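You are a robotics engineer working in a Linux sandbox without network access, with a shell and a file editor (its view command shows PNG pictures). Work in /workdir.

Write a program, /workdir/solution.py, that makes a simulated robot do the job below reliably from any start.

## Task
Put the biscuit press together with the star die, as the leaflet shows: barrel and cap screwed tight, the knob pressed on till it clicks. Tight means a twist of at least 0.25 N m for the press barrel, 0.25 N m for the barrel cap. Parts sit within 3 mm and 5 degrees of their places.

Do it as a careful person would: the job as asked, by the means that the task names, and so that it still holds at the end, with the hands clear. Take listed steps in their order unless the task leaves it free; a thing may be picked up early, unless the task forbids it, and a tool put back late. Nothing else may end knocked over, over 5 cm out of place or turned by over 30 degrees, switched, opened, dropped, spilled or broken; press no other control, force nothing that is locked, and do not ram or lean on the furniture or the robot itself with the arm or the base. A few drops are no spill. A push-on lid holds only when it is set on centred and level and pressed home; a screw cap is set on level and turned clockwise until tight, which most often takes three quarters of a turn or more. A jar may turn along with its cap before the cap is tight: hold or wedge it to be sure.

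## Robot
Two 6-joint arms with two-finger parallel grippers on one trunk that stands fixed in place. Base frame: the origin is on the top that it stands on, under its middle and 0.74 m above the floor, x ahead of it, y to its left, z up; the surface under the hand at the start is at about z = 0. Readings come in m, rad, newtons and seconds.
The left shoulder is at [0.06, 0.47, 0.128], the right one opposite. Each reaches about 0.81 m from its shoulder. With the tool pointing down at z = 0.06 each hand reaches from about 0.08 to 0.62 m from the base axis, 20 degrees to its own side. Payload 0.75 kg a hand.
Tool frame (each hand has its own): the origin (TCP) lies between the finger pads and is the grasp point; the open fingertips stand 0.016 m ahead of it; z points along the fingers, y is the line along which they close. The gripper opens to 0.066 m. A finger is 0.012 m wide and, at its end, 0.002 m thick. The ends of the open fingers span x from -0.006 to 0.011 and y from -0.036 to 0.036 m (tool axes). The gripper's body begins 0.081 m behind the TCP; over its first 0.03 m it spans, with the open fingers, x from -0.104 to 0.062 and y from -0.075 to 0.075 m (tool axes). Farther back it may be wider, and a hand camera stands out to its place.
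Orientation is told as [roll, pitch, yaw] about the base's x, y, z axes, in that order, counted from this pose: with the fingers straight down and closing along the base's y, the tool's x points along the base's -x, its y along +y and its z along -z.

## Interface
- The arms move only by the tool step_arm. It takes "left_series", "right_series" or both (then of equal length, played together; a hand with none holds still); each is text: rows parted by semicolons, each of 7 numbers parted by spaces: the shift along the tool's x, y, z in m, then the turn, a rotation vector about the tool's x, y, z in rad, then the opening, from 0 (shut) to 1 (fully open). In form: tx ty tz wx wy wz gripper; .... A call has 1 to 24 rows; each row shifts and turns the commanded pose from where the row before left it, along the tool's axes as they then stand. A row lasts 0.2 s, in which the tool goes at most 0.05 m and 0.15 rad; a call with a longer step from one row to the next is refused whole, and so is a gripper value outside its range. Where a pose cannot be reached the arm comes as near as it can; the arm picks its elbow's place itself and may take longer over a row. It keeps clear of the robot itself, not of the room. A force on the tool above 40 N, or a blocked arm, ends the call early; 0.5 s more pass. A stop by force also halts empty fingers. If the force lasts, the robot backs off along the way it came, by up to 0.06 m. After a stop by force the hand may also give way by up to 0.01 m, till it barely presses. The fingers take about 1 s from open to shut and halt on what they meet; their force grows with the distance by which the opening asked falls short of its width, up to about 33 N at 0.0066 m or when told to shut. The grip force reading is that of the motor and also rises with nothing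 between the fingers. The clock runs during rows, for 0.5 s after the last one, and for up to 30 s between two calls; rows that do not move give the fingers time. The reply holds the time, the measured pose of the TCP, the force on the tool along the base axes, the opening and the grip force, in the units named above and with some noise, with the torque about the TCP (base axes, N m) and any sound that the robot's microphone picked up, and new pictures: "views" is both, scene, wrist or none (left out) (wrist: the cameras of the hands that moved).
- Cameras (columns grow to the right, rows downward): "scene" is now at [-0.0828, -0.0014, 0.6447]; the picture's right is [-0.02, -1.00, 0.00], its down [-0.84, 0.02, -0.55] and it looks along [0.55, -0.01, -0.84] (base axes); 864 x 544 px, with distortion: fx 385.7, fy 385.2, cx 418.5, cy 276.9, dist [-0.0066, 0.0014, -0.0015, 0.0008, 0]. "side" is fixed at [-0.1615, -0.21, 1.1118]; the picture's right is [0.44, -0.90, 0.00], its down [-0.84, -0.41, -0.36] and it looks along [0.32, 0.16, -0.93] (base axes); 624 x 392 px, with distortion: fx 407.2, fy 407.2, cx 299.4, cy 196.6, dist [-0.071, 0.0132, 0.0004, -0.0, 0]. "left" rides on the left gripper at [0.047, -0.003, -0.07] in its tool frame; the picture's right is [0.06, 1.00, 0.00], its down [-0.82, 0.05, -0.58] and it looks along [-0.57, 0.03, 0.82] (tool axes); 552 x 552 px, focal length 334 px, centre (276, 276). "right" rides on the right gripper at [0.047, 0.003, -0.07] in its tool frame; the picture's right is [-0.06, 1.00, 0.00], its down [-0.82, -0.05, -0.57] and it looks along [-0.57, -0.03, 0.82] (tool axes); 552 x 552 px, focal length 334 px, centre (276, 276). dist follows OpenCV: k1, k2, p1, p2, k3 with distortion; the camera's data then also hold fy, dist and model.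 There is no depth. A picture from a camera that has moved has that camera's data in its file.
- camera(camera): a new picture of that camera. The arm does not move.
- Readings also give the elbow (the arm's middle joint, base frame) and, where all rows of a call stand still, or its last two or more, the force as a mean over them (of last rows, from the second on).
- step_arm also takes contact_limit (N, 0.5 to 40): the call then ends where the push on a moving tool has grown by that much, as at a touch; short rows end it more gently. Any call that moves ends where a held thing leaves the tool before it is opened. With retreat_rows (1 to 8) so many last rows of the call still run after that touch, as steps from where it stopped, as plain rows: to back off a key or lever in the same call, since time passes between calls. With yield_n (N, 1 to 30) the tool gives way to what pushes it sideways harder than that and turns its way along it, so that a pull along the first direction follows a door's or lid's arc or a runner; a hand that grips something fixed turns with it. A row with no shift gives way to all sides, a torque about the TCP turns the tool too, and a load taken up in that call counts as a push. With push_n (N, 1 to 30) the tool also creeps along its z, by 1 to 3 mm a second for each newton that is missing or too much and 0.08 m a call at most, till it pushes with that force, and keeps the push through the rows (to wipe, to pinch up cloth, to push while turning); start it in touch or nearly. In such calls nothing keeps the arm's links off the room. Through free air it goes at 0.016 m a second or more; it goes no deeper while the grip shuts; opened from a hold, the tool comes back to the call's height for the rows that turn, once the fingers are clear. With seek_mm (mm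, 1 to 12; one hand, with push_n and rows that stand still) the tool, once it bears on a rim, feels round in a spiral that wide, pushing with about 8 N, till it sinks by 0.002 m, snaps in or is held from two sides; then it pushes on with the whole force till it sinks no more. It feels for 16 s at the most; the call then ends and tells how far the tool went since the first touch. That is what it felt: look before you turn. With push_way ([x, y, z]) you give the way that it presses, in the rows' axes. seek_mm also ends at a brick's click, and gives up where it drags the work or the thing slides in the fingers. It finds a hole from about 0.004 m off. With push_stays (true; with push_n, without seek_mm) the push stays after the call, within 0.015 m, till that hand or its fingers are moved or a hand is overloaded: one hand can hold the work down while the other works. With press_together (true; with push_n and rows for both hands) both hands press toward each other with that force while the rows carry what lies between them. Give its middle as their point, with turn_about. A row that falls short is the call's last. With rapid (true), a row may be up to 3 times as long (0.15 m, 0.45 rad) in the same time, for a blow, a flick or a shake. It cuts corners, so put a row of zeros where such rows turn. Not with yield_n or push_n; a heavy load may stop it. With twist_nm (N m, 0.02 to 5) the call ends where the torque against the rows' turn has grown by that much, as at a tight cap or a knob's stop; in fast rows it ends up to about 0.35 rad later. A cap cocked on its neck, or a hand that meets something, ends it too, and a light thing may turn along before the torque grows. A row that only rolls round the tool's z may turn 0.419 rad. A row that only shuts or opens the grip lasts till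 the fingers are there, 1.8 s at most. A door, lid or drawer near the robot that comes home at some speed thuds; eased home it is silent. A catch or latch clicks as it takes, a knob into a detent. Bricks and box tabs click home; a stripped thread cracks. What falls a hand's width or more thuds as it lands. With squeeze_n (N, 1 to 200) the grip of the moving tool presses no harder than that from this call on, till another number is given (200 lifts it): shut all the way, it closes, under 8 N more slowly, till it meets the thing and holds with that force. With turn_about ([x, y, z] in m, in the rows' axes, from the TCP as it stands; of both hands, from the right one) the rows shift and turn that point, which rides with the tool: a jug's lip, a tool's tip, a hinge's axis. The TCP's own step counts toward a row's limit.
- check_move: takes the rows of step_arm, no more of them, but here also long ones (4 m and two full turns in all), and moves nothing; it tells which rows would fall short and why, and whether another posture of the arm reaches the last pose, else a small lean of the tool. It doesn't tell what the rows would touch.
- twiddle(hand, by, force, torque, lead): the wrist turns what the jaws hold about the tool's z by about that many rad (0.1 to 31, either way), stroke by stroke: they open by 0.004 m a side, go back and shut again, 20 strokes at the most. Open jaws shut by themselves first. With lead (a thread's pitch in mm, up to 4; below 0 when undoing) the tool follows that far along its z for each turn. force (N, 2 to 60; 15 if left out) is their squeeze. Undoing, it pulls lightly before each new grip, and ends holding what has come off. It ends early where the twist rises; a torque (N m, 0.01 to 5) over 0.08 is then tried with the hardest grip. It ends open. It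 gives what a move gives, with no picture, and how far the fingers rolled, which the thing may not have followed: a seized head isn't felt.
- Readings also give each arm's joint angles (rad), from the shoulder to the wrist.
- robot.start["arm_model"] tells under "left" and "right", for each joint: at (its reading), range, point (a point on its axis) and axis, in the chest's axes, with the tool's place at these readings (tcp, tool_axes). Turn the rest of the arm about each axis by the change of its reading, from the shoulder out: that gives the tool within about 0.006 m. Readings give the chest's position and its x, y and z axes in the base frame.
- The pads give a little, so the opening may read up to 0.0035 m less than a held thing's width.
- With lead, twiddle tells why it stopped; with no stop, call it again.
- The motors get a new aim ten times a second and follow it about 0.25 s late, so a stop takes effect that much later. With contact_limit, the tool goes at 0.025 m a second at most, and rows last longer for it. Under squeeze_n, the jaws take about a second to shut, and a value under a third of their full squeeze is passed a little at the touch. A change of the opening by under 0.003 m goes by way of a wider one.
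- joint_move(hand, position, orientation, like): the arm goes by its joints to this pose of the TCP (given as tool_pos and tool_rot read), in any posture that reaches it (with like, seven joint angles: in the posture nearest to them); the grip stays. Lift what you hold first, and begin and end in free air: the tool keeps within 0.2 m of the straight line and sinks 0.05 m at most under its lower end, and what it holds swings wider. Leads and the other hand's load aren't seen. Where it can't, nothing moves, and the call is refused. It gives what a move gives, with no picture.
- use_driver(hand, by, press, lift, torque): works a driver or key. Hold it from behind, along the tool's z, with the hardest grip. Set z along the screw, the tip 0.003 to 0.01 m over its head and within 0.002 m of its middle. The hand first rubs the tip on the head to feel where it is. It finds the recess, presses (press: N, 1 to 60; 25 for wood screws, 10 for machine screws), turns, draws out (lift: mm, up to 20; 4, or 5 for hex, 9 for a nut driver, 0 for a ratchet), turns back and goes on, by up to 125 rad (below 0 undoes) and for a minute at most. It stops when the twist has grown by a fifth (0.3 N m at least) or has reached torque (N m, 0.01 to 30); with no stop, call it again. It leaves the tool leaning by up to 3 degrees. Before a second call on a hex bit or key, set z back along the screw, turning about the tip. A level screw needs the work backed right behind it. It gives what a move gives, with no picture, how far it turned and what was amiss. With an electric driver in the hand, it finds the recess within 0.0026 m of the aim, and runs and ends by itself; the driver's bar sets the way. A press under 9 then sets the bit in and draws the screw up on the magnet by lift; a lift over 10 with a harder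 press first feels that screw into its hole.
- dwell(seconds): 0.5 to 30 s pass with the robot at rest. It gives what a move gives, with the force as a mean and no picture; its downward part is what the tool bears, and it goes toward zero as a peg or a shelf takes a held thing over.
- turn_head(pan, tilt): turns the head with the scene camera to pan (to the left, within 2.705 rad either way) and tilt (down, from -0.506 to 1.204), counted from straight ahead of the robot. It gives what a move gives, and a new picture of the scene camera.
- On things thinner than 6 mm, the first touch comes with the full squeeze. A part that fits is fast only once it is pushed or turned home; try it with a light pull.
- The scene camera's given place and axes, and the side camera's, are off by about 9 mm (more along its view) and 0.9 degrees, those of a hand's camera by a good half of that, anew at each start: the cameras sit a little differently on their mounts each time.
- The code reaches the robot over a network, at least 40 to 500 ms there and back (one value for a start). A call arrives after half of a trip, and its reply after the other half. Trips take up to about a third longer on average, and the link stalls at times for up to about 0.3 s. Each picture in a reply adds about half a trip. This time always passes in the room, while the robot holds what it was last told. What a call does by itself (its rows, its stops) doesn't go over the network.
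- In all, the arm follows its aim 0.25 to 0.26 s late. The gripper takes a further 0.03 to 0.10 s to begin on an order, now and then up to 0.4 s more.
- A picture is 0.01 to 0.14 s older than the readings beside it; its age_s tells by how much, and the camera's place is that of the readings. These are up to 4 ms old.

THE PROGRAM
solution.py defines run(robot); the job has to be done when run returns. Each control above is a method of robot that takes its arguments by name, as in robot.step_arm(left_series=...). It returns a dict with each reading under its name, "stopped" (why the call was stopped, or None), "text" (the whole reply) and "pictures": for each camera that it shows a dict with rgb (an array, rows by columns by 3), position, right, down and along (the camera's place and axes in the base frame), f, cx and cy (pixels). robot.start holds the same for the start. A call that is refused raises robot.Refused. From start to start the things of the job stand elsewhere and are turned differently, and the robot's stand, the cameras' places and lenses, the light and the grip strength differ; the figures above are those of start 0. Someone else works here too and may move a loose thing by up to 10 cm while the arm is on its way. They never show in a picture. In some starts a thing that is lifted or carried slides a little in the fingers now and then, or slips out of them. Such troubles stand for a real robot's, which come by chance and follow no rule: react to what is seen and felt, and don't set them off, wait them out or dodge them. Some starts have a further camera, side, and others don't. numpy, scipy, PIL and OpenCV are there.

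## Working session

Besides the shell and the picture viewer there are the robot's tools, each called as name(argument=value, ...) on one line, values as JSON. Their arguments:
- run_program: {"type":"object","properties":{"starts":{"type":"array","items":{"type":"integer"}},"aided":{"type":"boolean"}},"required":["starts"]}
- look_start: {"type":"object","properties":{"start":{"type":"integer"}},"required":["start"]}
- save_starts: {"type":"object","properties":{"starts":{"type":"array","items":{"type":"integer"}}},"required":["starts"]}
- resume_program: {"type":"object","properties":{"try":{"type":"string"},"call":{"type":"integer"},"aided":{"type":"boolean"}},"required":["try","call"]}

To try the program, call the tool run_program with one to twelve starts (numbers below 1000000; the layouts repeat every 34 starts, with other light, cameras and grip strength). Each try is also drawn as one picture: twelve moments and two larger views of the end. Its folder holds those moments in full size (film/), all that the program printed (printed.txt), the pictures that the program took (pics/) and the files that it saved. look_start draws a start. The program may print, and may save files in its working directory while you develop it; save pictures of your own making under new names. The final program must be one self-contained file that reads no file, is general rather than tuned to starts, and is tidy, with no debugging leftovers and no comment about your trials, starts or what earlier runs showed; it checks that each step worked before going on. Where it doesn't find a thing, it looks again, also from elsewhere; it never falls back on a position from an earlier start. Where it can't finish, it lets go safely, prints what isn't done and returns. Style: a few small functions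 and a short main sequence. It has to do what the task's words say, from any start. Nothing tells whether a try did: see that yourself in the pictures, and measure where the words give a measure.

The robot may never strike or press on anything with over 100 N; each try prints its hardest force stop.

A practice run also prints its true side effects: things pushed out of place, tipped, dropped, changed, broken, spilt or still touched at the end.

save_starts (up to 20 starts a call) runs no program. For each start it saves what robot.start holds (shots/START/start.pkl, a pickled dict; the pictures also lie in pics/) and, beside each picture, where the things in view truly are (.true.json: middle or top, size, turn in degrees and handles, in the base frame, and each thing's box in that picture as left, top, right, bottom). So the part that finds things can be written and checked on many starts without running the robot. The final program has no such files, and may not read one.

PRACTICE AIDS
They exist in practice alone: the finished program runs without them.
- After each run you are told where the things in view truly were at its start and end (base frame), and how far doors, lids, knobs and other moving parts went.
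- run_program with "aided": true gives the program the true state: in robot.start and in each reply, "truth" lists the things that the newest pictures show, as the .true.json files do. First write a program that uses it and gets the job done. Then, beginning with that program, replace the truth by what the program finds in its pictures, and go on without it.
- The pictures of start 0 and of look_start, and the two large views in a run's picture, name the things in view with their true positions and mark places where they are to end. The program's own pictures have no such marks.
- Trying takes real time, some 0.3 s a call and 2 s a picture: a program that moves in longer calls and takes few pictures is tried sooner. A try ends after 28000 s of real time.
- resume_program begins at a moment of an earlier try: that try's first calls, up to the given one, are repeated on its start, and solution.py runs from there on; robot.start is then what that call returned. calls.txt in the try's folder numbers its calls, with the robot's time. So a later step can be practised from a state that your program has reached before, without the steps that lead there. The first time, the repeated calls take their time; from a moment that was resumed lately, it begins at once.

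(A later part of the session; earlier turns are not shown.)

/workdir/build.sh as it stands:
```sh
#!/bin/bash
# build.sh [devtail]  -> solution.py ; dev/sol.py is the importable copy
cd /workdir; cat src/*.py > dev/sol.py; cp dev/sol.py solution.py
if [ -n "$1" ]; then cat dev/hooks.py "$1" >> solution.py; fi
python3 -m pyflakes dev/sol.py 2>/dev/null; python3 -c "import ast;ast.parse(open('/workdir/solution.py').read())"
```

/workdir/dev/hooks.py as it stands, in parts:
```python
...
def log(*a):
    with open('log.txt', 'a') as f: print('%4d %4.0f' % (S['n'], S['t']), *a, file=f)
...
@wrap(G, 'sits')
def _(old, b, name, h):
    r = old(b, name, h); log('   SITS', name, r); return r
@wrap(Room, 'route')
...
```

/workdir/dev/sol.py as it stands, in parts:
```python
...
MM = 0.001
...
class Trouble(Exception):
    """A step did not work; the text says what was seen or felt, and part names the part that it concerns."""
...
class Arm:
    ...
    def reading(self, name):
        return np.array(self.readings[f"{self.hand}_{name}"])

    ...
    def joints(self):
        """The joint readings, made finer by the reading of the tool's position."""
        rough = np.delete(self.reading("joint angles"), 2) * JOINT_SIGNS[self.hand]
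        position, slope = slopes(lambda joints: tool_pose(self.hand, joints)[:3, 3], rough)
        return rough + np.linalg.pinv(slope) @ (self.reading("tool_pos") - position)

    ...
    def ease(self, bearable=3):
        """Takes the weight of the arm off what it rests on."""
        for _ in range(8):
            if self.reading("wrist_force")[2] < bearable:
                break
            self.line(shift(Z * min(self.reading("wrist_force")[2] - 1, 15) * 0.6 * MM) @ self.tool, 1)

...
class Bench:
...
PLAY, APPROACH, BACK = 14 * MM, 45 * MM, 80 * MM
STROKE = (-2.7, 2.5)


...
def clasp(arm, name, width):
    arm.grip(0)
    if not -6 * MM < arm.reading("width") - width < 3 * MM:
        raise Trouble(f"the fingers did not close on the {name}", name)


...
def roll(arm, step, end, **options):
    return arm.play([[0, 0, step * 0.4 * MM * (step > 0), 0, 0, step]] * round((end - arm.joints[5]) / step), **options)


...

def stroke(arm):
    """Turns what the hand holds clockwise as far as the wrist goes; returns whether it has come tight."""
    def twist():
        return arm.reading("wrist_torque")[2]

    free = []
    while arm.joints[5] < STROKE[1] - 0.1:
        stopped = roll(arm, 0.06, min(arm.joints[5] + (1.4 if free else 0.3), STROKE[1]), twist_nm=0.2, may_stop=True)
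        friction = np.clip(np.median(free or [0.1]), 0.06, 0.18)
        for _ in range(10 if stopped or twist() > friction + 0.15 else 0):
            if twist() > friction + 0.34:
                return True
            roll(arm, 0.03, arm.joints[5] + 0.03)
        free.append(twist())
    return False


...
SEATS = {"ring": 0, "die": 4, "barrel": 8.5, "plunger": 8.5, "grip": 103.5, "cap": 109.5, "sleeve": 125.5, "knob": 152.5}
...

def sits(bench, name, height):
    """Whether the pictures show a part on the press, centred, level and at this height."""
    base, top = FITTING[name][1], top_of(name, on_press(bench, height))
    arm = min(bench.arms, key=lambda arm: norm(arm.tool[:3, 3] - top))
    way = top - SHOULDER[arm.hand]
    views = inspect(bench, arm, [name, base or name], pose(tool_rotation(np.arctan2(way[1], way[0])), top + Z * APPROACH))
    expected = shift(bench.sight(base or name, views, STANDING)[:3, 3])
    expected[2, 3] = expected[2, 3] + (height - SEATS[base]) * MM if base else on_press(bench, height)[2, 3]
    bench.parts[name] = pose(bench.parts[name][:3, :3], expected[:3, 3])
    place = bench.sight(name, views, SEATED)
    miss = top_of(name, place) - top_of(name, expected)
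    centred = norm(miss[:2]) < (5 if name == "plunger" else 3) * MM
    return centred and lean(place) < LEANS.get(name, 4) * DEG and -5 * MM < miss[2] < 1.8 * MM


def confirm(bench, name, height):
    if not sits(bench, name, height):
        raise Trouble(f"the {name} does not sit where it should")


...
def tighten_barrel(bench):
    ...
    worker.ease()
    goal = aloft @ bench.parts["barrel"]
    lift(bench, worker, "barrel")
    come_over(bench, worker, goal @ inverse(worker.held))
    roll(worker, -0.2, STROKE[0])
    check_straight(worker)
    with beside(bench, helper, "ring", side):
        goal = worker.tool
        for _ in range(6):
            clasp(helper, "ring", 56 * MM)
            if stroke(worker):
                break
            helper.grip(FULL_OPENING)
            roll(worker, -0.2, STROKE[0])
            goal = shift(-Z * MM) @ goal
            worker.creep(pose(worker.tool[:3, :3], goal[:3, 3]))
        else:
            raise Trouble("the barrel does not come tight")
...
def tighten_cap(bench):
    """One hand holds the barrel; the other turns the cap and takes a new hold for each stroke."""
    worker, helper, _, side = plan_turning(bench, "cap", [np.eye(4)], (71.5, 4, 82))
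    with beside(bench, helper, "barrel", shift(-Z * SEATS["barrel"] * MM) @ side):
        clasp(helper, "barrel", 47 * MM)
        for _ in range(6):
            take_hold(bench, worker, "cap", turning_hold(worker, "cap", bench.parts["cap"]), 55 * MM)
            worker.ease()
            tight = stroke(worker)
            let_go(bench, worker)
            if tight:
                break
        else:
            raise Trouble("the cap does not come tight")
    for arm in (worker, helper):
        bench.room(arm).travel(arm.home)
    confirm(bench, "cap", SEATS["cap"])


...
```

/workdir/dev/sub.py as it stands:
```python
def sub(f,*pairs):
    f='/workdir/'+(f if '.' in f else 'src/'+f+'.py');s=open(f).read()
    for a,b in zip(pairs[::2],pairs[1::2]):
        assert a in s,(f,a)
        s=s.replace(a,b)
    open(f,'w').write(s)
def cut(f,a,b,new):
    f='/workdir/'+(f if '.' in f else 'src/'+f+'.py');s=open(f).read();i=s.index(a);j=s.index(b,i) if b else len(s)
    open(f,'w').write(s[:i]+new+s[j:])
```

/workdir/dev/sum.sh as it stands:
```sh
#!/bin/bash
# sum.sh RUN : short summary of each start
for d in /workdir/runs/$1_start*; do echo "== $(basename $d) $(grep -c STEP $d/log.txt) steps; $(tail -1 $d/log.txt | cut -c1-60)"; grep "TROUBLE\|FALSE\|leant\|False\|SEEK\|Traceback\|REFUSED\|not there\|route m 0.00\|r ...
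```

```bash
cd /workdir && python3 - <<'E'
import sys; sys.path.insert(0,'dev')
from sub import *
cut('j_moves','def stroke(arm):',None,'''def twist(arm):
    return arm.reading("wrist_torque")[2]


def wring(arm, friction):
    """Turns on in small steps till the twist is well over what is asked; returns the most that the grip bore."""
    most = twist(arm) - friction
    for _ in range(10):
        if most < TIGHT + 0.09:
            roll(arm, 0.03, arm.joints[5] + 0.03)
            most = max(most, twist(arm) - friction)
    return most


def stroke(arm):
    """Turns what the hand holds clockwise till the wrist ends or the twist rises; returns whether it is tight."""
    free = []
    while arm.joints[5] < STROKE[1] - 0.1:
        stopped = roll(arm, 0.06, min(arm.joints[5] + (1.4 if free else 0.3), STROKE[1]), twist_nm=0.2, may_stop=True)
        if arm.reading("width") < 3 * MM:
            raise Trouble("the fingers slid off")
        friction = np.clip(np.median(free or [0.08]), 0.06, 0.18)
        if stopped or twist(arm) > friction + 0.15:
            most = wring(arm, friction)
            if most > 0.17:
                return most > TIGHT + 0.03
        free.append(twist(arm))
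    return False
''')
sub('i_plan','STROKE = (-2.7, 2.5)\n','STROKE = (-2.7, 2.5)  # the range of the wrist\'s roll that is used for screwing\nTIGHT = 0.25  # N m\n')
sub('k_steps','def sits(bench, name, height):','def sits(bench, name, height, slack=1.8 * MM):',
 '-5 * MM < miss[2] < 1.8 * MM','-5 * MM < miss[2] < slack',
 '''def confirm(bench, name, height):
    if not sits(bench, name, height):''','''def confirm(bench, name, *where):
    if not sits(bench, name, *where):''',
 'confirm(bench, "cap", SEATS["cap"])','confirm(bench, "cap", SEATS["cap"], 3 * MM)',
 '''        for _ in range(6):
            clasp(helper''','''        for _ in range(8):
            clasp(helper''','''        for _ in range(6):
            take_hold''','''        for _ in range(8):
            take_hold''')
sub('dev/hooks.py',"def _(old, b, name, h):\n    r = old(b, name, h)","def _(old, b, name, *h):\n    r = old(b, name, *h)")
E
sed -n 195,262p runs/044_start37/log.txt | cut -c1-190; sed -n '/knob does not sit/,+3p' runs/044_start37/log.txt | cut -c1-190; grep -B12 'knob does not sit' runs/044_start37/log.txt | cut -c1-190
```

```text
 834 1092      j5 1.73 Mz 0.06 other -0.06 F [-1.1  0.8 -4. ] [161.4   4.  130.1] w 53.8
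 835 1095      j5 2.52 Mz 0.04 other -0.08 F [ 0.5 -6.6  4.3] [161.9   4.3 129.8] w 53.8
 836 1096     ease 4.3 -> -0.4 dz -0.0
 837 1097     grip left w 65.8 gf 0.0 moved [0.4 0.7 0.2] F [-0.2  1.5 -0.6]
 850 1114     sight cap [162.9   3.1 113.5] tilt [-0.2  0.1] moved [-0.2  0.2 -1.4] share 0.83 
 866 1130     creep left left -0.2 miss [ 0.1 -0.2  0.2] calls 11 F [ 0.7 -3.   3.4] q [-1.4  0.4  1.3  0.   1.4 -2.7]
 867 1132     grip left w 54.9 gf 29.9 moved [-0.1  0.3 -0.8] F [ 0.2 -4.1  8.5]
 868 1133     ease 8.5 -> -2.5 dz 0.0
 869 1135      j5 -2.40 Mz 0.07 other -0.03 F [-0.3 -2.4 -1.1] [163.3   5.1 131. ] w 54.9
 870 1140      j5 -1.03 Mz 0.08 other 0.00 F [ 0.2 -5.4 -0.7] [163.    3.7 130.7] w 54.9
 871 1145      j5 0.35 Mz 0.08 other 0.01 F [  1.9 -10.6   5.4] [161.5   3.4 130.1] w 54.9
 872 1150      j5 1.73 Mz 0.05 other -0.09 F [-0.8 -2.  -1.3] [161.8   4.1 129.7] w 54.9
 873 1154      j5 2.51 Mz 0.07 other -0.10 F [-0.8  1.6 -2.8] [162.1   4.9 129.4] w 54.9
 874 1155     grip left w 66.1 gf 0.1 moved [ 0.1  0.2 -0. ] F [ 0.1 -2.6  0.1]
 887 1171     sight cap [163.1   3.2 111.7] tilt [-0.2  0.1] moved [ 0.2  0.1 -1.8] share 0.82 
 904 1189     creep left left -0.3 miss [-0.2  0.2  0.3] calls 12 F [ 1.  -1.8  4.4] q [-1.4  0.4  1.3  0.   1.4 -2.7]
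 905 1190     grip left w 54.6 gf 30.1 moved [-0.3 -0.3 -1.1] F [ 0.2 -5.2 10.1]
 906 1191     ease 10.1 -> -5.5 dz 0.0
 907 1193      j5 -2.41 Mz 0.07 other -0.04 F [-0.9  1.8 -3. ] [163.5   4.4 128.9] w 54.6
 908 1198      j5 -1.02 Mz 0.08 other -0.06 F [-0.4 -5.1 -2.4] [163.    3.7 128.6] w 54.6
 909 1204      j5 0.35 Mz 0.05 other 0.00 F [-0.8 -4.8  0.5] [162.2   3.9 127.8] w 54.6
 910 1205   ** step_arm ['stopped in row 5 (left hand): the torque grew by the amount asked; the commanded pose is now the measured one']
 910 1205      j5 0.52 Mz -0.30 other 0.24 F [ 1.1 -0.7  0.7] [162.6   3.5 127.8] w 54.6
 911 1206      j5 0.52 Mz 0.14 other 0.00 F [-1.2  3.8 -2.4] [162.6   3.5 127.9] w 54.6
 912 1207      j5 0.53 Mz 0.33 other -0.10 F [-1.2  0.2 -1.3] [162.6   3.5 127.9] w 54.6
 913 1208      j5 0.55 Mz 0.46 other -0.30 F [ 0.2 -1.7 -1.2] [163.1   3.6 128.1] w 54.6
 914 1209     grip left w 66.2 gf 0.1 moved [-0.2  0.2  0. ] F [-0.2  3.1  0.2]
 916 1212     grip right w 66.3 gf 0.2 moved [-0.1 -0.1 -0.1] F [ 1.2  2.1 -0.9]
 920 1218     route m 0.015 4 ends 4 168 tighten_cap
 936 1243     sight cap [162.2   2.7 110.8] tilt [-0.2  0.1] moved [-0.9 -0.5 -0.9] share 0.79 
 936 1243     sight cap [162.1   2.5 110.1] tilt [-0.1 -0. ] moved [-0.1 -0.2 -0.1] share 0.81 
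 936 1243    SITS cap True
 936 1243 STEP 8 put the sleeve on cpu 121
 937 1245 checkpoint call 937
 942 1250   grasp sleeve right tilt 0 q [1.  0.4 1.7 0.  1.  2.4]
 950 1263     sight sleeve [276.9 -94.8   0.3] tilt [-0.4 -0.2] moved [0.2 0.3 0.5] share 0.94 
 965 1279     creep right left -1.1 miss [0.9 0.9 1.1] calls 10 F [-4.  -8.1  1.6] q [1.  0.4 1.7 0.  1.1 2.4]
 966 1280     grip right w 18.7 gf 30.5 moved [ 0.3  0.7 -0.3] F [-3.4 -7.7  1.7]
 969 1283     measure sleeve [275.  -96.8  32.2] tilt [0.3 1.1] moved [-0.3 -0.4 -0.8] share 0.79 
 975 1292     measure sleeve [132.4 -29.2 196.7] tilt [-0.1  0.9] moved [ 0.1 -0.  -0.1] share 0.72 0.72 0.77 0.79
 978 1296     measure sleeve [133.8  31.8 196. ] tilt [-0.1  0.5] moved [-0.1  0.2 -0.2] share 0.79 
 978 1296     sight plunger [162.4   2.1   9.4] tilt [-0.2 -0. ] moved [ 0.1 -0.5  0.1] share 0.95 
 984 1304     measure sleeve [161.9   2.1 180.9] tilt [-0.1  0.1] moved [ 0.1 -0.1  0.2] share 0.75 0.75 0.75 0.75
 991 1311     creep right left 0.2 miss [ 0.4  0.1 -0.2] calls 7 F [ 0.2 -0.3  1.3] q [ 1.3  0.4  1.1  0.   1.6 -1.2]
 991 1311     ERR sleeve [-0.2  0.  -0.9] tool [-0.2  0.1  0.9] abs [ 2.9 -0.9 -0.1] [ 3.2 -0.9  0.9]
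1001 1321     creep right left 0.0 miss [-0.2  0.3 -0. ] calls 10 F [0.7 3.7 3.5] q [ 1.3  0.5  1.2  0.   1.5 -1.2]
1003 1322     ease 3.5 -> -0.6 dz -0.1
1004 1324     grip right w 32.3 gf 0.0 moved [-0.4 -0.2  0.1] F [-1.1 -2.7 -0.9]
1012 1332     sight cap [162.3   2.4 110.1] tilt [-0.1 -0. ] moved [ 0.2 -0.2 -0.1] share 0.83 
1012 1332     sight sleeve [161.7   1.7 125.9] tilt [-0.1 -0.2] moved [-0.7 -0.7 -0.1] share 0.95 
1012 1332    SITS sleeve True
1012 1332 STEP 9 press the knob on cpu 130
1013 1334 checkpoint call 1013
1018 1340   grasp knob right tilt 15 q [ 1.6  0.2  2.  -0.   0.7  0.2]
1027 1354     sight knob [ 68.  -67.7   0.5] tilt [ 0.2 -0.1] moved [-0.5 -0.6  0.9] share 0.95 
1043 1370     creep right left 0.2 miss [-0.1  0.4 -0.2] calls 11 F [0.1 1.1 4.3] q [ 1.6  0.2  2.1 -0.   0.7  0.2]
1044 1371     grip right w 32.1 gf 30.3 moved [-0.   0.2 -0.5] F [-1.1  0.   8.7]
1047 1374     measure knob [ 68.5 -74.3  33.5] tilt [-0.   1.6] moved [-0.2  0.1 -0.2] share 0.87 
1052 1380     measure knob [105.9  -0.4 196.5] tilt [-13.2   2.5] moved [ 1.2 -0.2  0.4] share 0.88 0.33 0.49 0.88
1055 1384     measure knob [165.9  30.1 196.2] tilt [-13.2   2.7] moved [-0. -0. -0.] share 0.88 
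1055 1384     sight plunger [162.4   2.7   9.3] tilt [-0.3 -0. ] moved [ 0.   0.3 -0.1] share 0.84 
1061 1392     measure knob [161.6   2.6 181.6] tilt [ 0.2 -0.1] moved [ 0.  0. -0.] share 0.87 
1069 1400     creep right left 0.1 miss [ 0.1  0.  -0.1] calls 8 F [0.1 2.  3.4] q [ 1.2  0.3  1.4  0.3  1.3 -0.2]
1069 1400     ERR knob [-0.4 -2.   0.4] tool [ 1.9  0.2 -0.8] abs [ 2.6 -2.4  1.1] [ 3.1 -0.4  0.8]
1073 1403   ** step_arm ['heard: snap']
1074 1404     creep right left 0.5 miss [-0.5 -0.9 -0.5] calls 5 F [ 3.1  4.6 10.2] q [ 1.2  0.3  1.4  0.3  1.3 -0.2]
1075 1405     ease 10.2 -> -1.4 dz -0.1
1076 1406     grip right w 45.7 gf 0.0 moved [-0.3 -1.2  0.3] F [-2.8 -7.3 -1. ]
1085 1416 !!!! TROUBLE the knob does not sit where it should ['run', 'attempt', 'mount', 'confirm']
1096 1430     sight cap [162.1   3.  110.1] tilt [-0.1 -0. ] moved [-0.4  0.2  0.1] share 0.88 
1096 1430     sight knob [161.1   3.4 152.1] tilt [ 0.1 -0.2] moved [ 0.9  1.4 -0.9] share 0.91 0.57 0.71 0.91
1096 1430    SITS knob True
1055 1384     measure knob [165.9  30.1 196.2] tilt [-13.2   2.7] moved [-0. -0. -0.] share 0.88 
1055 1384     sight plunger [162.4   2.7   9.3] tilt [-0.3 -0. ] moved [ 0.   0.3 -0.1] share 0.84 
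1061 1392     measure knob [161.6   2.6 181.6] tilt [ 0.2 -0.1] moved [ 0.  0. -0.] share 0.87 
1069 1400     creep right left 0.1 miss [ 0.1  0.  -0.1] calls 8 F [0.1 2.  3.4] q [ 1.2  0.3  1.4  0.3  1.3 -0.2]
1069 1400     ERR knob [-0.4 -2.   0.4] tool [ 1.9  0.2 -0.8] abs [ 2.6 -2.4  1.1] [ 3.1 -0.4  0.8]
1073 1403   ** step_arm ['heard: snap']
1074 1404     creep right left 0.5 miss [-0.5 -0.9 -0.5] calls 5 F [ 3.1  4.6 10.2] q [ 1.2  0.3  1.4  0.3  1.3 -0.2]
1075 1405     ease 10.2 -> -1.4 dz -0.1
1076 1406     grip right w 45.7 gf 0.0 moved [-0.3 -1.2  0.3] F [-2.8 -7.3 -1. ]
1085 1416     sight cap [162.5   2.7 110. ] tilt [-0.1 -0. ] moved [ 0.2  0.4 -0. ] share 0.85 
1085 1416     sight knob [163.5   4.2 152.2] tilt [-7.1 -4.2] moved [-0.8  0.4 -0.9] share 0.92 0.76 0.76 0.92
1085 1416    SITS knob False
1085 1416 !!!! TROUBLE the knob does not sit where it should ['run', 'attempt', 'mount', 'confirm']
```

```bash
cd /workdir && cat dev/none.py; ./build.sh dev/none.py
```

```text
(no output)
```

run_program(starts=[68,77,80,84,96,87,91,93,100], aided=true)

```text
start 68: the program ran to its end; ended at 1388 s after 1014 calls; force stops 0; side effects: none; picture: runs/048_start68/film.png
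truly, at the start (base frame, m): die ring middle [0.174, -0.003, 0.009], turned 113.0 degrees; star die middle [0.178, -0.185, 0.019], turned 90.0 degrees; plunger middle [0.084, 0.276, 0.078], turned -90.0 degrees; finger grip middle [0.288, -0.16, 0.019], turned -90.0 degrees; stop sleeve middle [0.048, -0.088, 0.012], turned -167.0 degrees; press barrel middle [0.408, 0.281, 0.055], turned 87.0 degrees; barrel cap middle [0.189, 0.296, 0.016], turned -111.0 degrees; plunger knob middle [0.096, 0.035, 0.015], turned 46.0 degrees; barrel board middle [0.238, 0.22, 0.004], turned -90.0 degrees; ribbon die middle [0.178, -0.26, 0.019], turned 90.0 degrees; yellow t-shirt middle [0.2, -0.693, 0.011]; die board middle [0.238, -0.185, 0.008], turned -90.0 degrees; press leaflet middle [0.494, 0.018, 0.133], turned -85.0 degrees
truly, at the end (base frame, m): die ring middle [0.228, -0.001, 0.009], turned 179.0 degrees; star die middle [0.228, 0.0, 0.006], turned -159.0 degrees; plunger middle [0.228, -0.001, 0.086], turned -14.0 degrees; finger grip middle [0.227, -0.002, 0.107], turned -88.0 degrees; stop sleeve middle [0.228, -0.001, 0.138], turned 162.0 degrees; press barrel middle [0.228, -0.001, 0.064], turned -64.0 degrees; barrel cap middle [0.228, -0.001, 0.118], turned -128.0 degrees; plunger knob middle [0.228, -0.001, 0.167], turned -13.0 degrees; ribbon die middle [0.178, -0.26, 0.019], turned 90.0 degrees; yellow t-shirt middle [0.2, -0.693, 0.011]; barrel board middle [0.238, 0.22, 0.004], turned -90.0 degrees; die board middle [0.238, -0.185, 0.008], turned -90.0 degrees
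The press is put together.

start 77: the program ran to its end; ended at 1500 s after 1099 calls; force stops 0; side effects: none; picture: runs/048_start77/film.png
truly, at the start (base frame, m): die ring middle [0.354, -0.02, 0.009], turned 74.0 degrees; star die middle [0.278, -0.185, 0.019], turned 90.0 degrees; plunger middle [0.094, 0.251, 0.078], turned 42.0 degrees; finger grip middle [0.388, -0.16, 0.019], turned -90.0 degrees; stop sleeve middle [0.486, -0.348, 0.012], turned 165.0 degrees; press barrel middle [0.385, 0.081, 0.055], turned -171.0 degrees; barrel cap middle [0.335, 0.191, 0.016], turned -16.0 degrees; plunger knob middle [0.231, 0.364, 0.015], turned -154.0 degrees; flower die middle [0.278, -0.11, 0.019], turned 90.0 degrees; die board middle [0.338, -0.185, 0.008], turned -90.0 degrees; ribbon die middle [0.278, -0.26, 0.019], turned 90.0 degrees; barrel board middle [0.338, 0.22, 0.004], turned -90.0 degrees; press leaflet middle [0.567, 0.073, 0.133], turned -88.0 degrees
truly, at the end (base frame, m): die ring middle [0.164, 0.001, 0.009], turned 32.0 degrees; star die middle [0.164, 0.002, 0.006], turned -99.0 degrees; plunger middle [0.164, 0.001, 0.086], turned 78.0 degrees; finger grip middle [0.164, 0.0, 0.107], turned -99.0 degrees; stop sleeve middle [0.164, 0.0, 0.138], turned -136.0 degrees; press barrel middle [0.164, 0.001, 0.064], turned -113.0 degrees; barrel cap middle [0.164, 0.001, 0.118], turned -125.0 degrees; plunger knob middle [0.164, 0.001, 0.167], turned -123.0 degrees; ribbon die middle [0.278, -0.26, 0.019], turned 90.0 degrees; yellow t-shirt middle [0.3, -0.693, 0.011]; barrel board middle [0.338, 0.22, 0.004], turned -90.0 degrees; die board middle [0.338, -0.185, 0.008], turned -90.0 degrees; red t-shirt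 middle [0.09, -0.693, 0.011]
Mishap: the fingers did not close on the knob.
The press is put together.

start 80: the program ran to its end; ended at 1321 s after 1080 calls; force stops 0; side effects: none; picture: runs/048_start80/film.png
truly, at the start (base frame, m): die ring middle [0.373, -0.101, 0.009], turned 160.0 degrees; star die middle [0.278, -0.285, 0.019], turned 90.0 degrees; plunger middle [0.194, 0.021, 0.078], turned 92.0 degrees; finger grip middle [0.388, -0.26, 0.019], turned -90.0 degrees; stop sleeve middle [0.467, -0.392, 0.012], turned 93.0 degrees; press barrel middle [0.278, 0.124, 0.063], turned 9.0 degrees; barrel cap middle [0.227, 0.261, 0.008], turned 36.0 degrees; plunger knob middle [0.171, -0.181, 0.015], turned -70.0 degrees; barrel board middle [0.338, 0.12, 0.004], turned -90.0 degrees; flower die middle [0.278, -0.21, 0.019], turned 90.0 degrees; press leaflet middle [0.575, -0.048, 0.133], turned -84.0 degrees; die board middle [0.338, -0.285, 0.008], turned -90.0 degrees; ribbon die middle [0.278, -0.36, 0.019], turned 90.0 degrees
truly, at the end (base frame, m): die ring middle [0.165, 0.003, 0.009], turned 176.0 degrees; star die middle [0.166, 0.003, 0.006], turned 107.0 degrees; plunger middle [0.165, 0.003, 0.086], turned -50.0 degrees; finger grip middle [0.166, 0.004, 0.107], turned -97.0 degrees; stop sleeve middle [0.165, 0.004, 0.138], turned 176.0 degrees; press barrel middle [0.165, 0.003, 0.064], turned 107.0 degrees; barrel cap middle [0.165, 0.003, 0.118], turned 123.0 degrees; plunger knob middle [0.165, 0.003, 0.167], turned -144.0 degrees; ribbon die middle [0.278, -0.36, 0.019], turned 90.0 degrees; die board middle [0.338, -0.285, 0.008], turned -90.0 degrees; flower die middle [0.278, -0.21, 0.019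], turned 90.0 degrees; yellow t-shirt middle [0.3, -0.793, 0.011]
The press is put together.

start 84: the program ran to its end; ended at 1460 s after 1160 calls; force stops 0; side effects: none; picture: runs/048_start84/film.png
truly, at the start (base frame, m): die ring middle [0.296, -0.007, 0.009], turned -173.0 degrees; star die middle [0.228, -0.185, 0.019], turned 90.0 degrees; plunger middle [0.174, 0.002, 0.078], turned 143.0 degrees; finger grip middle [0.338, -0.16, 0.019], turned -90.0 degrees; stop sleeve middle [0.364, -0.331, 0.012], turned -142.0 degrees; press barrel middle [0.44, 0.365, 0.055], turned -18.0 degrees; barrel cap middle [0.082, 0.23, 0.008], turned -56.0 degrees; plunger knob middle [0.285, 0.103, 0.017], turned -158.0 degrees; press leaflet middle [0.545, 0.036, 0.133], turned -100.0 degrees; barrel board middle [0.293, 0.215, 0.004], turned -87.0 degrees; die board middle [0.288, -0.185, 0.008], turned -90.0 degrees; flower die middle [0.228, -0.11, 0.019], turned 90.0 degrees; ribbon die middle [0.228, -0.26, 0.019], turned 90.0 degrees
truly, at the end (base frame, m): die ring middle [0.146, -0.004, 0.009], turned 180.0 degrees; star die middle [0.148, -0.004, 0.006], turned -155.0 degrees; plunger middle [0.147, -0.004, 0.086], turned -23.0 degrees; finger grip middle [0.146, -0.005, 0.107], turned -91.0 degrees; stop sleeve middle [0.147, -0.004, 0.138], turned 113.0 degrees; press barrel middle [0.146, -0.004, 0.064], turned -104.0 degrees; barrel cap middle [0.146, -0.004, 0.118], turned -119.0 degrees; plunger knob middle [0.147, -0.004, 0.167], turned -31.0 degrees; ribbon die middle [0.228, -0.26, 0.019], turned 90.0 degrees; yellow t-shirt middle [0.25, -0.693, 0.011]; barrel board middle [0.293, 0.215, 0.004], turned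 -87.0 degrees; die board middle [0.288, -0.185, 0.008], turned -90.0 degrees; red t-shirt middle [0.04, -0.693, 0.011]
The press is put together.

start 96: the program ran to its end; ended at 1498 s after 1157 calls; force stops 0; side effects: none; picture: runs/048_start96/film.png
truly, at the start (base frame, m): die ring middle [0.32, -0.066, 0.009], turned 92.0 degrees; star die middle [0.228, -0.235, 0.019], turned 90.0 degrees; plunger middle [0.207, -0.072, 0.078], turned 152.0 degrees; finger grip middle [0.338, -0.21, 0.019], turned -90.0 degrees; stop sleeve middle [0.275, -0.206, 0.02], turned -179.0 degrees; press barrel middle [0.304, -0.01, 0.035], turned -102.0 degrees; barrel cap middle [0.101, 0.217, 0.008], turned -21.0 degrees; plunger knob middle [0.206, 0.33, 0.015], turned -43.0 degrees; barrel board middle [0.288, 0.17, 0.004], turned -90.0 degrees; press leaflet middle [0.535, -0.055, 0.133], turned -85.0 degrees; flower die middle [0.228, -0.16, 0.019], turned 90.0 degrees; die board middle [0.288, -0.235, 0.008], turned -90.0 degrees; ribbon die middle [0.228, -0.31, 0.019], turned 90.0 degrees
truly, at the end (base frame, m): die ring middle [0.141, 0.019, 0.009], turned 32.0 degrees; star die middle [0.14, 0.019, 0.006], turned 77.0 degrees; plunger middle [0.141, 0.019, 0.086], turned 158.0 degrees; finger grip middle [0.141, 0.019, 0.107], turned -99.0 degrees; stop sleeve middle [0.141, 0.018, 0.138], turned -89.0 degrees; press barrel middle [0.141, 0.019, 0.064], turned 20.0 degrees; barrel cap middle [0.141, 0.019, 0.118], turned -77.0 degrees; plunger knob middle [0.141, 0.019, 0.167], turned 17.0 degrees; ribbon die middle [0.228, -0.31, 0.019], turned 90.0 degrees; die board middle [0.288, -0.235, 0.008], turned -90.0 degrees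; yellow t-shirt middle [0.25, -0.743, 0.011]; barrel board middle [0.288, 0.17, 0.004], turned -90.0 degrees; flower die middle [0.228, -0.16, 0.019], turned 90.0 degrees
Mishap: there is no room to handle the ring.
The press is put together.

start 87: the program ran to its end; ended at 1362 s after 1045 calls; force stops 0; side effects: none; picture: runs/048_start87/film.png
truly, at the start (base frame, m): die ring middle [0.295, 0.002, 0.009], turned 166.0 degrees; star die middle [0.228, -0.235, 0.019], turned 90.0 degrees; plunger middle [0.064, 0.26, 0.013], turned -76.0 degrees; finger grip middle [0.338, -0.21, 0.019], turned -90.0 degrees; stop sleeve middle [0.282, -0.293, 0.02], turned -170.0 degrees; press barrel middle [0.317, 0.329, 0.055], turned -111.0 degrees; barrel cap middle [0.178, 0.129, 0.014], turned 7.0 degrees; plunger knob middle [0.453, 0.279, 0.015], turned -174.0 degrees; flower die middle [0.228, -0.16, 0.019], turned 90.0 degrees; barrel board middle [0.288, 0.182, 0.004], turned -88.0 degrees; die board middle [0.288, -0.235, 0.008], turned -90.0 degrees; press leaflet middle [0.539, -0.068, 0.133], turned -81.0 degrees; ribbon die middle [0.228, -0.31, 0.019], turned 90.0 degrees
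truly, at the end (base frame, m): die ring middle [0.152, 0.003, 0.009], turned 73.0 degrees; star die middle [0.152, 0.003, 0.006], turned -62.0 degrees; plunger middle [0.151, 0.004, 0.086], turned -134.0 degrees; finger grip middle [0.151, 0.002, 0.107], turned -101.0 degrees; stop sleeve middle [0.152, 0.003, 0.138], turned 161.0 degrees; press barrel middle [0.152, 0.003, 0.064], turned -149.0 degrees; barrel cap middle [0.152, 0.003, 0.118], turned -6.0 degrees; plunger knob middle [0.151, 0.004, 0.167], turned -145.0 degrees; ribbon die middle [0.228, -0.31, 0.019], turned 90.0 degrees; die board middle [0.288, -0.235, 0.008], turned -90.0 degrees; yellow t-shirt middle [0.25, -0.743, 0.011]; barrel board middle [0.288, 0.182, 0.004], turned -88.0 degrees; flower die middle [0.228, -0.16, 0.019], turned 90.0 degrees
The press is put together.

start 91: the program ran to its end; ended at 1548 s after 1020 calls; force stops 0; side effects: none; picture: runs/048_start91/film.png
truly, at the start (base frame, m): die ring middle [0.314, 0.054, 0.009], turned 171.0 degrees; star die middle [0.228, -0.185, 0.019], turned 90.0 degrees; plunger middle [0.332, 0.427, 0.013], turned 167.0 degrees; finger grip middle [0.338, -0.16, 0.019], turned -90.0 degrees; stop sleeve middle [0.239, -0.015, 0.012], turned 54.0 degrees; press barrel middle [0.116, 0.302, 0.055], turned -42.0 degrees; barrel cap middle [0.165, 0.08, 0.008], turned -62.0 degrees; plunger knob middle [0.346, 0.14, 0.023], turned -123.0 degrees; flower die middle [0.228, -0.11, 0.019], turned 90.0 degrees; press leaflet middle [0.54, -0.005, 0.133], turned -91.0 degrees; die board middle [0.288, -0.185, 0.008], turned -90.0 degrees; barrel board middle [0.288, 0.22, 0.004], turned -90.0 degrees; ribbon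 die middle [0.228, -0.26, 0.019], turned 90.0 degrees
truly, at the end (base frame, m): die ring middle [0.128, -0.032, 0.009], turned -17.0 degrees; star die middle [0.127, -0.032, 0.006], turned 106.0 degrees; plunger middle [0.127, -0.032, 0.086], turned 3.0 degrees; finger grip middle [0.128, -0.032, 0.107], turned -90.0 degrees; stop sleeve middle [0.128, -0.032, 0.138], turned 37.0 degrees; press barrel middle [0.128, -0.032, 0.064], turned 169.0 degrees; barrel cap middle [0.128, -0.032, 0.118], turned -50.0 degrees; plunger knob middle [0.127, -0.032, 0.167], turned -64.0 degrees; ribbon die middle [0.228, -0.26, 0.019], turned 90.0 degrees; yellow t-shirt middle [0.25, -0.693, 0.011]; barrel board middle [0.288, 0.22, 0.004], turned -90.0 degrees; die board middle [0.288, -0.185, 0.008], turned -90.0 degrees; red t-shirt middle [0.04, -0.693, 0.011]
The press is put together.

start 93: the program ran to its end; ended at 1565 s after 1237 calls; force stops 0; side effects: none; picture: runs/048_start93/film.png
truly, at the start (base frame, m): die ring middle [0.201, 0.064, 0.009], turned 73.0 degrees; star die middle [0.278, -0.185, 0.019], turned 90.0 degrees; plunger middle [0.348, 0.182, 0.086], turned 8.0 degrees; finger grip middle [0.388, -0.16, 0.019], turned -90.0 degrees; stop sleeve middle [0.512, -0.267, 0.012], turned 175.0 degrees; press barrel middle [0.476, 0.345, 0.026], turned 145.0 degrees; barrel cap middle [0.232, 0.267, 0.015], turned 124.0 degrees; plunger knob middle [0.437, 0.366, 0.015], turned 174.0 degrees; flower die middle [0.278, -0.11, 0.019], turned 90.0 degrees; die board middle [0.338, -0.185, 0.008], turned -90.0 degrees; ribbon die middle [0.278, -0.26, 0.019], turned 90.0 degrees; barrel board middle [0.338, 0.22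, 0.004], turned -90.0 degrees; press leaflet middle [0.593, 0.114, 0.133], turned -95.0 degrees
truly, at the end (base frame, m): die ring middle [0.164, -0.001, 0.009], turned 138.0 degrees; star die middle [0.165, -0.001, 0.006], turned -67.0 degrees; plunger middle [0.164, -0.001, 0.086], turned -43.0 degrees; finger grip middle [0.165, -0.002, 0.107], turned -96.0 degrees; stop sleeve middle [0.165, 0.0, 0.138], turned 55.0 degrees; press barrel middle [0.164, -0.001, 0.064], turned -163.0 degrees; barrel cap middle [0.164, -0.001, 0.118], turned -140.0 degrees; plunger knob middle [0.164, -0.001, 0.167], turned -171.0 degrees; ribbon die middle [0.278, -0.26, 0.019], turned 90.0 degrees; yellow t-shirt middle [0.3, -0.693, 0.011]; barrel board middle [0.337, 0.219, 0.004], turned -90.0 degrees; die board middle [0.338, -0.185, 0.008], turned -90.0 degrees; red t-shirt middle [0.09, -0.693, 0.011]
The press is put together.

start 100: the program ran to its end; ended at 1250 s after 1047 calls; force stops 0; side effects: none; picture: runs/048_start100/film.png
truly, at the start (base frame, m): die ring middle [0.316, -0.033, 0.009], turned 60.0 degrees; star die middle [0.228, -0.235, 0.019], turned 90.0 degrees; plunger middle [0.234, -0.026, 0.078], turned 40.0 degrees; finger grip middle [0.338, -0.21, 0.019], turned -90.0 degrees; stop sleeve middle [0.179, -0.096, 0.012], turned 58.0 degrees; press barrel middle [0.425, -0.014, 0.025], turned 1.0 degrees; barrel cap middle [0.234, 0.316, 0.008], turned -58.0 degrees; plunger knob middle [0.202, 0.156, 0.023], turned -138.0 degrees; flower die middle [0.228, -0.16, 0.019], turned 90.0 degrees; press leaflet middle [0.542, -0.031, 0.133], turned -89.0 degrees; die board middle [0.288, -0.235, 0.008], turned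 -90.0 degrees; barrel board middle [0.288, 0.17, 0.004], turned -90.0 degrees; ribbon die middle [0.228, -0.31, 0.019], turned 90.0 degrees
truly, at the end (base frame, m): die ring middle [0.126, 0.026, 0.009], turned -1.0 degrees; star die middle [0.125, 0.025, 0.006], turned 68.0 degrees; plunger middle [0.125, 0.026, 0.086], turned 70.0 degrees; finger grip middle [0.126, 0.025, 0.107], turned -90.0 degrees; stop sleeve middle [0.125, 0.026, 0.138], turned -92.0 degrees; press barrel middle [0.126, 0.026, 0.064], turned 100.0 degrees; barrel cap middle [0.126, 0.026, 0.118], turned -90.0 degrees; plunger knob middle [0.125, 0.026, 0.167], turned -63.0 degrees; ribbon die middle [0.228, -0.31, 0.019], turned 90.0 degrees; die board middle [0.288, -0.235, 0.008], turned -90.0 degrees; yellow t-shirt middle [0.25, -0.743, 0.011]; flower die middle [0.228, -0.16, 0.019], turned 90.0 degrees; barrel board middle [0.288, 0.17, 0.004], turned -90.0 degrees
The press is put together.
```

```bash
cd /workdir && dev/sum.sh 048 190 12; for d in runs/048_start*; do echo "== $d gf $(grep -o 'gf [0-9.]*' $d/log.txt | awk '$2>15{s+=$2;n++} END{printf "%.1f", s/n}')"; grep -A14 'torque grew' $d/log.txt | grep 'j5\|torque grew' | sed -E 's/ F \[.*\] \[/ [/' | cut -c1-100 | awk '/torque grew/{printf "\n -- "; next} {printf "%s:%s/%s ", $4,$6,$8}' | grep -v '^$'; echo; done
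```

```text
== 048_start100 11 steps; 1047 1250 END cpu 147
 274  312   ** REFUSED joint_move it found no way there; nothing moved {'hand': 'right', 'position': [0.29752223506565595, -0.11291513815727316, 0.20112849974380065], 'orientation': [-0.2428
 274  312 !!!! TROUBLE the right arm refused a move: it found no way there; nothing moved ['put_on', 'enter', 'inspect', 'travel', 'swing', 'call']
== 048_start68 11 steps; 1014 1387 END cpu 125
 278  361     SEEK moved [ 1.7 -1.8 -5.3] F [ 0.8 -2.1  5.3]
== 048_start77 11 steps; 1099 1500 END cpu 134
 975 1345 !!!! TROUBLE the fingers did not close on the knob ['attempt', 'mount', 'put_on', 'fetch', 'take_hold', 'clasp']
1030 1414    not there: knob 11
== 048_start80 11 steps; 1080 1321 END cpu 147
== 048_start84 11 steps; 1160 1460 END cpu 160
== 048_start87 11 steps; 1045 1362 END cpu 129
== 048_start91 11 steps; 1020 1548 END cpu 187
== 048_start93 11 steps; 1237 1565 END cpu 162
 104  143    not there: ribbon die 1
 219  277    not there: ribbon die 1
 621  799    not there: ribbon die 1
1039 1341    not there: ribbon die 1
== 048_start96 11 steps; 1157 1498 END cpu 243
 108  152 !!!! TROUBLE there is no room to handle the ring ['move', 'fetch', 'plan_grasp', '__init__']
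== runs/048_start100 gf 32.9
 -- 0.54:-0.39/0.32 0.54:0.04/0.04 0.54:0.46/-0.30 

== runs/048_start68 gf 32.9
 -- 1.95:-0.15/0.11 1.95:0.23/-0.21 1.96:0.49/-0.42 
 -- 0.54:-0.17/0.14 0.54:0.22/-0.19 0.56:0.33/-0.27 0.58:0.45/-0.39 

== runs/048_start77 gf 22.6
 -- 1.61:-0.24/0.12 1.61:0.21/-0.23 1.63:0.40/-0.36 
 -- 0.57:-0.33/0.17 0.57:0.01/-0.01 0.59:0.13/-0.12 0.62:0.18/-0.17 0.65:0.23/-0.21 0.68:0.35/-0.33 0.70:0.42/-0.35 0.73:0.45/-0.40 

== runs/048_start80 gf 32.9
 -- 1.20:-0.12/0.15 1.20:0.21/-0.11 1.21:0.41/-0.27 1.23:0.52/-0.34 
 -- 0.56:-0.42/0.27 0.55:-0.03/-0.01 0.56:0.10/-0.01 0.60:0.13/-0.04 0.63:0.22/-0.22 0.65:0.35/-0.23 0.67:0.41/-0.34 

== runs/048_start84 gf 32.9
 -- 2.13:-0.28/0.23 2.13:0.12/-0.03 2.13:0.43/-0.25 
 -- 0.56:-0.37/0.22 0.56:0.02/0.04 0.57:0.45/-0.33 

== runs/048_start87 gf 32.9
 -- 0.58:-0.27/0.13 0.58:0.07/-0.07 0.60:0.22/-0.17 0.63:0.23/-0.19 0.65:0.29/-0.25 0.69:0.32/-0.29 0.71:0.31/-0.28 0.74:0.36/-0.33 0.77:0.46/-0.32 

== runs/048_start91 gf 33.1
 -- 1.44:-0.09/0.12 1.44:0.26/-0.09 1.45:0.39/-0.22 1.48:0.52/-0.35 
 -- 0.56:-0.22/0.11 0.56:0.15/-0.18 0.58:0.40/-0.33 0.60:0.46/-0.36 

== runs/048_start93 gf 26.9
 -- 1.47:-0.19/0.03 1.47:0.09/-0.12 1.48:0.40/-0.37 
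 -- 0.59:-0.19/0.16 0.59:0.06/-0.03 0.61:0.25/-0.23 0.64:0.34/-0.31 0.66:0.39/-0.36 0.69:0.41/-0.42 0.72:0.45/-0.41 

== runs/048_start96 gf 20.9
 -- 1.49:-0.15/0.09 1.50:0.26/-0.23 1.51:0.37/-0.30 1.54:0.44/-0.39 
 -- 0.53:-0.33/0.22 0.53:0.11/-0.11 0.54:0.33/-0.27 0.58:0.23/-0.21 0.61:0.27/-0.25 0.64:0.30/-0.22 0.66:0.36/-0.25 0.69:0.38/-0.31 0.72:0.41/-0.25 
```

```bash
cd /workdir && awk 'length>120{print FILENAME":"FNR": "length}' src/*.py; python3 - <<'E'
import ast,re,collections
s=open('/workdir/dev/sol.py').read();t=ast.parse(s)
names=[n.name for n in ast.walk(t) if isinstance(n,(ast.FunctionDef,ast.ClassDef))]
for n in t.body:
    if isinstance(n,ast.Assign):
        names+=[x.id for x in ast.walk(n.targets[0]) if isinstance(x,ast.Name)]
for n in names:
    if len(re.findall(r'\b'+n+r'\b',s))<2: print('unused',n)
L=sorted([(n.end_lineno-n.lineno+1,n.name) for n in ast.walk(t) if isinstance(n,ast.FunctionDef)])[::-1]
print(len(L),L[:12])
print([n.name for n in ast.walk(t) if isinstance(n,ast.FunctionDef) and not ast.get_docstring(n) and n.end_lineno-n.lineno>5])
E
sed -n 960,1035p runs/048_start77/log.txt | head -0; grep -B8 -A8 'did not close on the knob' runs/048_start77/log.txt | cut -c1-180
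```

```text
src/d_arm.py:198: 121
src/f_calibrate.py:54: 124
src/f_calibrate.py:129: 129
src/g_survey.py:69: 122
src/g_survey.py:74: 128
src/h_bench.py:80: 121
src/h_bench.py:105: 121
src/h_bench.py:154: 126
src/h_bench.py:155: 127
src/i_plan.py:59: 122
src/i_plan.py:91: 122
src/k_steps.py:5: 121
src/k_steps.py:6: 121
src/k_steps.py:25: 122
unused run
unused at_height
179 [(30, 'tighten_barrel'), (30, 'adjust'), (27, 'edges'), (25, 'route'), (25, 'fit'), (23, 'proposals'), (23, 'hides'), (20, 'put_on'), (20, 'plan_grasp'), (20, 'beside'), (19, 'search'), (19, 'board_views')]
['find_leaflet', 'part_solids', 'take_hold', 'mount', 'run', '__init__', '__init__', 'set_up']
 942 1301     sight sleeve [168.5  -1.2 126.3] tilt [ 0.  -0.2] moved [-0.1 -1.   1.1] share 0.91 
 942 1301    SITS sleeve True
 942 1301 STEP 9 press the knob on cpu 114
 943 1303 checkpoint call 943
 949 1309   grasp knob left tilt 15 roll 0 q [-0.4 -0.1  2.5 -0.2  1.   2.4]
 957 1324     sight knob [234.8 361.3  -0.1] tilt [1.2 0.5] moved [0.3 0.5 0.8] share 0.54 0.54 0.54 0.55
 974 1344     creep left left -0.7 miss [0.4 0.3 0.7] calls 12 F [-0.2  0.1  4.5] q [-0.4 -0.1  2.5 -0.2  1.   2.4]
 975 1345     grip left w 0.0 gf 17.3 moved [-0.4 -0.4 -0.7] F [-1.3  1.3  3.4]
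 975 1345 !!!! TROUBLE the fingers did not close on the knob ['attempt', 'mount', 'put_on', 'fetch', 'take_hold', 'clasp']
 976 1346     ease 3.4 -> 0.2 dz -0.1
 977 1348     grip left w 13.9 gf 0.0 moved [-0.2  0.1 -0.1] F [ 0.  -0.7  0.5]
1030 1414    not there: knob 11
1030 1414    search knob [293.4 361.2   0.4] tilt [ 0.2 -0.3]
1031 1414   grasp knob left tilt 15 roll 0 q [-0.3 -0.   2.4 -0.2  0.9  2. ]
1039 1430     sight knob [293.8 363.    1.2] tilt [0. 0.] moved [0.4 1.8 0.8] share 0.95 
1055 1447     creep left left -0.4 miss [0.7 0.1 0.4] calls 11 F [-1.1 -0.6  2.7] q [-0.3 -0.   2.4 -0.2  0.9  2. ]
1056 1449     grip left w 32.4 gf 22.9 moved [-0.1 -0.2 -0.5] F [ 2.3  1.8 10. ]
```

View /workdir/runs/048_start96/film.png

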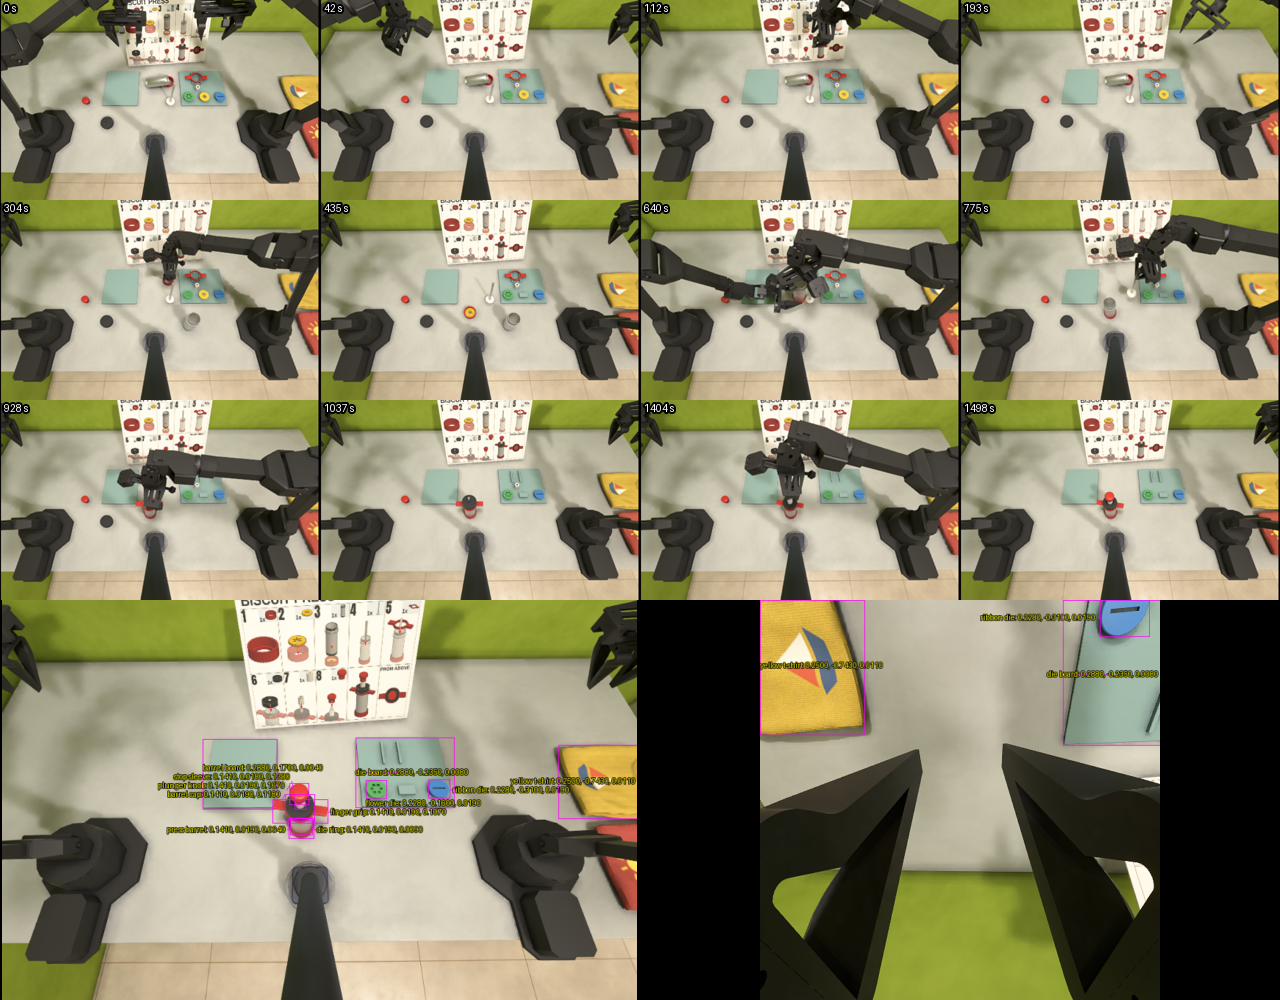

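```bash
cd /workdir && python3 - <<'E'
import glob,re,collections,numpy as np
D=collections.defaultdict(list)
for f in sorted(glob.glob('runs/04[4678]_start*/log.txt')):
    for l in open(f):
        m=re.match(r'\s*(\d+)\s+\d+\s+(sight|measure|beside) (\w+) .*share ([\d.]+)',l)
        if m: D[m[2],m[3]].append((float(m[4]),f.split('/')[1],m[1]))
for k in sorted(D):
    v=sorted(D[k]); s=np.array([x[0] for x in v])
    print(k,len(v),'p5 %.2f med %.2f'%(np.percentile(s,5),np.median(s)),' '.join('%.2f(%s@%s)'%(a,b.replace('_start','/'),c) for a,b,c in v[:4] if a<.66))
E
ls runs/048_start77/o0957*
```

```text
('beside', 'barrel') 35 p5 0.90 med 0.93 
('beside', 'ring') 33 p5 0.88 med 0.94 
('measure', 'barrel') 274 p5 0.76 med 0.86 
('measure', 'cap') 136 p5 0.64 med 0.73 0.58(046/49@695) 0.59(046/49@689) 0.60(046/54@770) 0.62(046/49@682)
('measure', 'die') 132 p5 0.73 med 0.82 0.63(044/48@210) 0.65(044/47@196)
('measure', 'grip') 134 p5 0.59 med 0.72 0.55(046/44@559) 0.57(046/49@605) 0.57(046/49@608) 0.57(046/49@614)
('measure', 'knob') 136 p5 0.81 med 0.86 
('measure', 'plunger') 148 p5 0.84 med 0.92 
('measure', 'ring') 68 p5 0.75 med 0.81 
('measure', 'sleeve') 141 p5 0.75 med 0.84 
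('sight', 'barrel') 303 p5 0.80 med 0.89 
('sight', 'cap') 370 p5 0.72 med 0.81 0.25(047/56@973) 0.50(046/51@617) 0.64(044/38@611)
('sight', 'die') 66 p5 0.79 med 0.84 
('sight', 'grip') 66 p5 0.78 med 0.84 
('sight', 'knob') 72 p5 0.76 med 0.90 0.54(048/77@957)
('sight', 'plunger') 175 p5 0.77 med 0.89 0.15(046/81@1166)
('sight', 'ring') 232 p5 0.82 med 0.90 0.17(046/54@181)
('sight', 'sleeve') 82 p5 0.75 med 0.93 
runs/048_start77/o0957_knob_sigh.jpg
```

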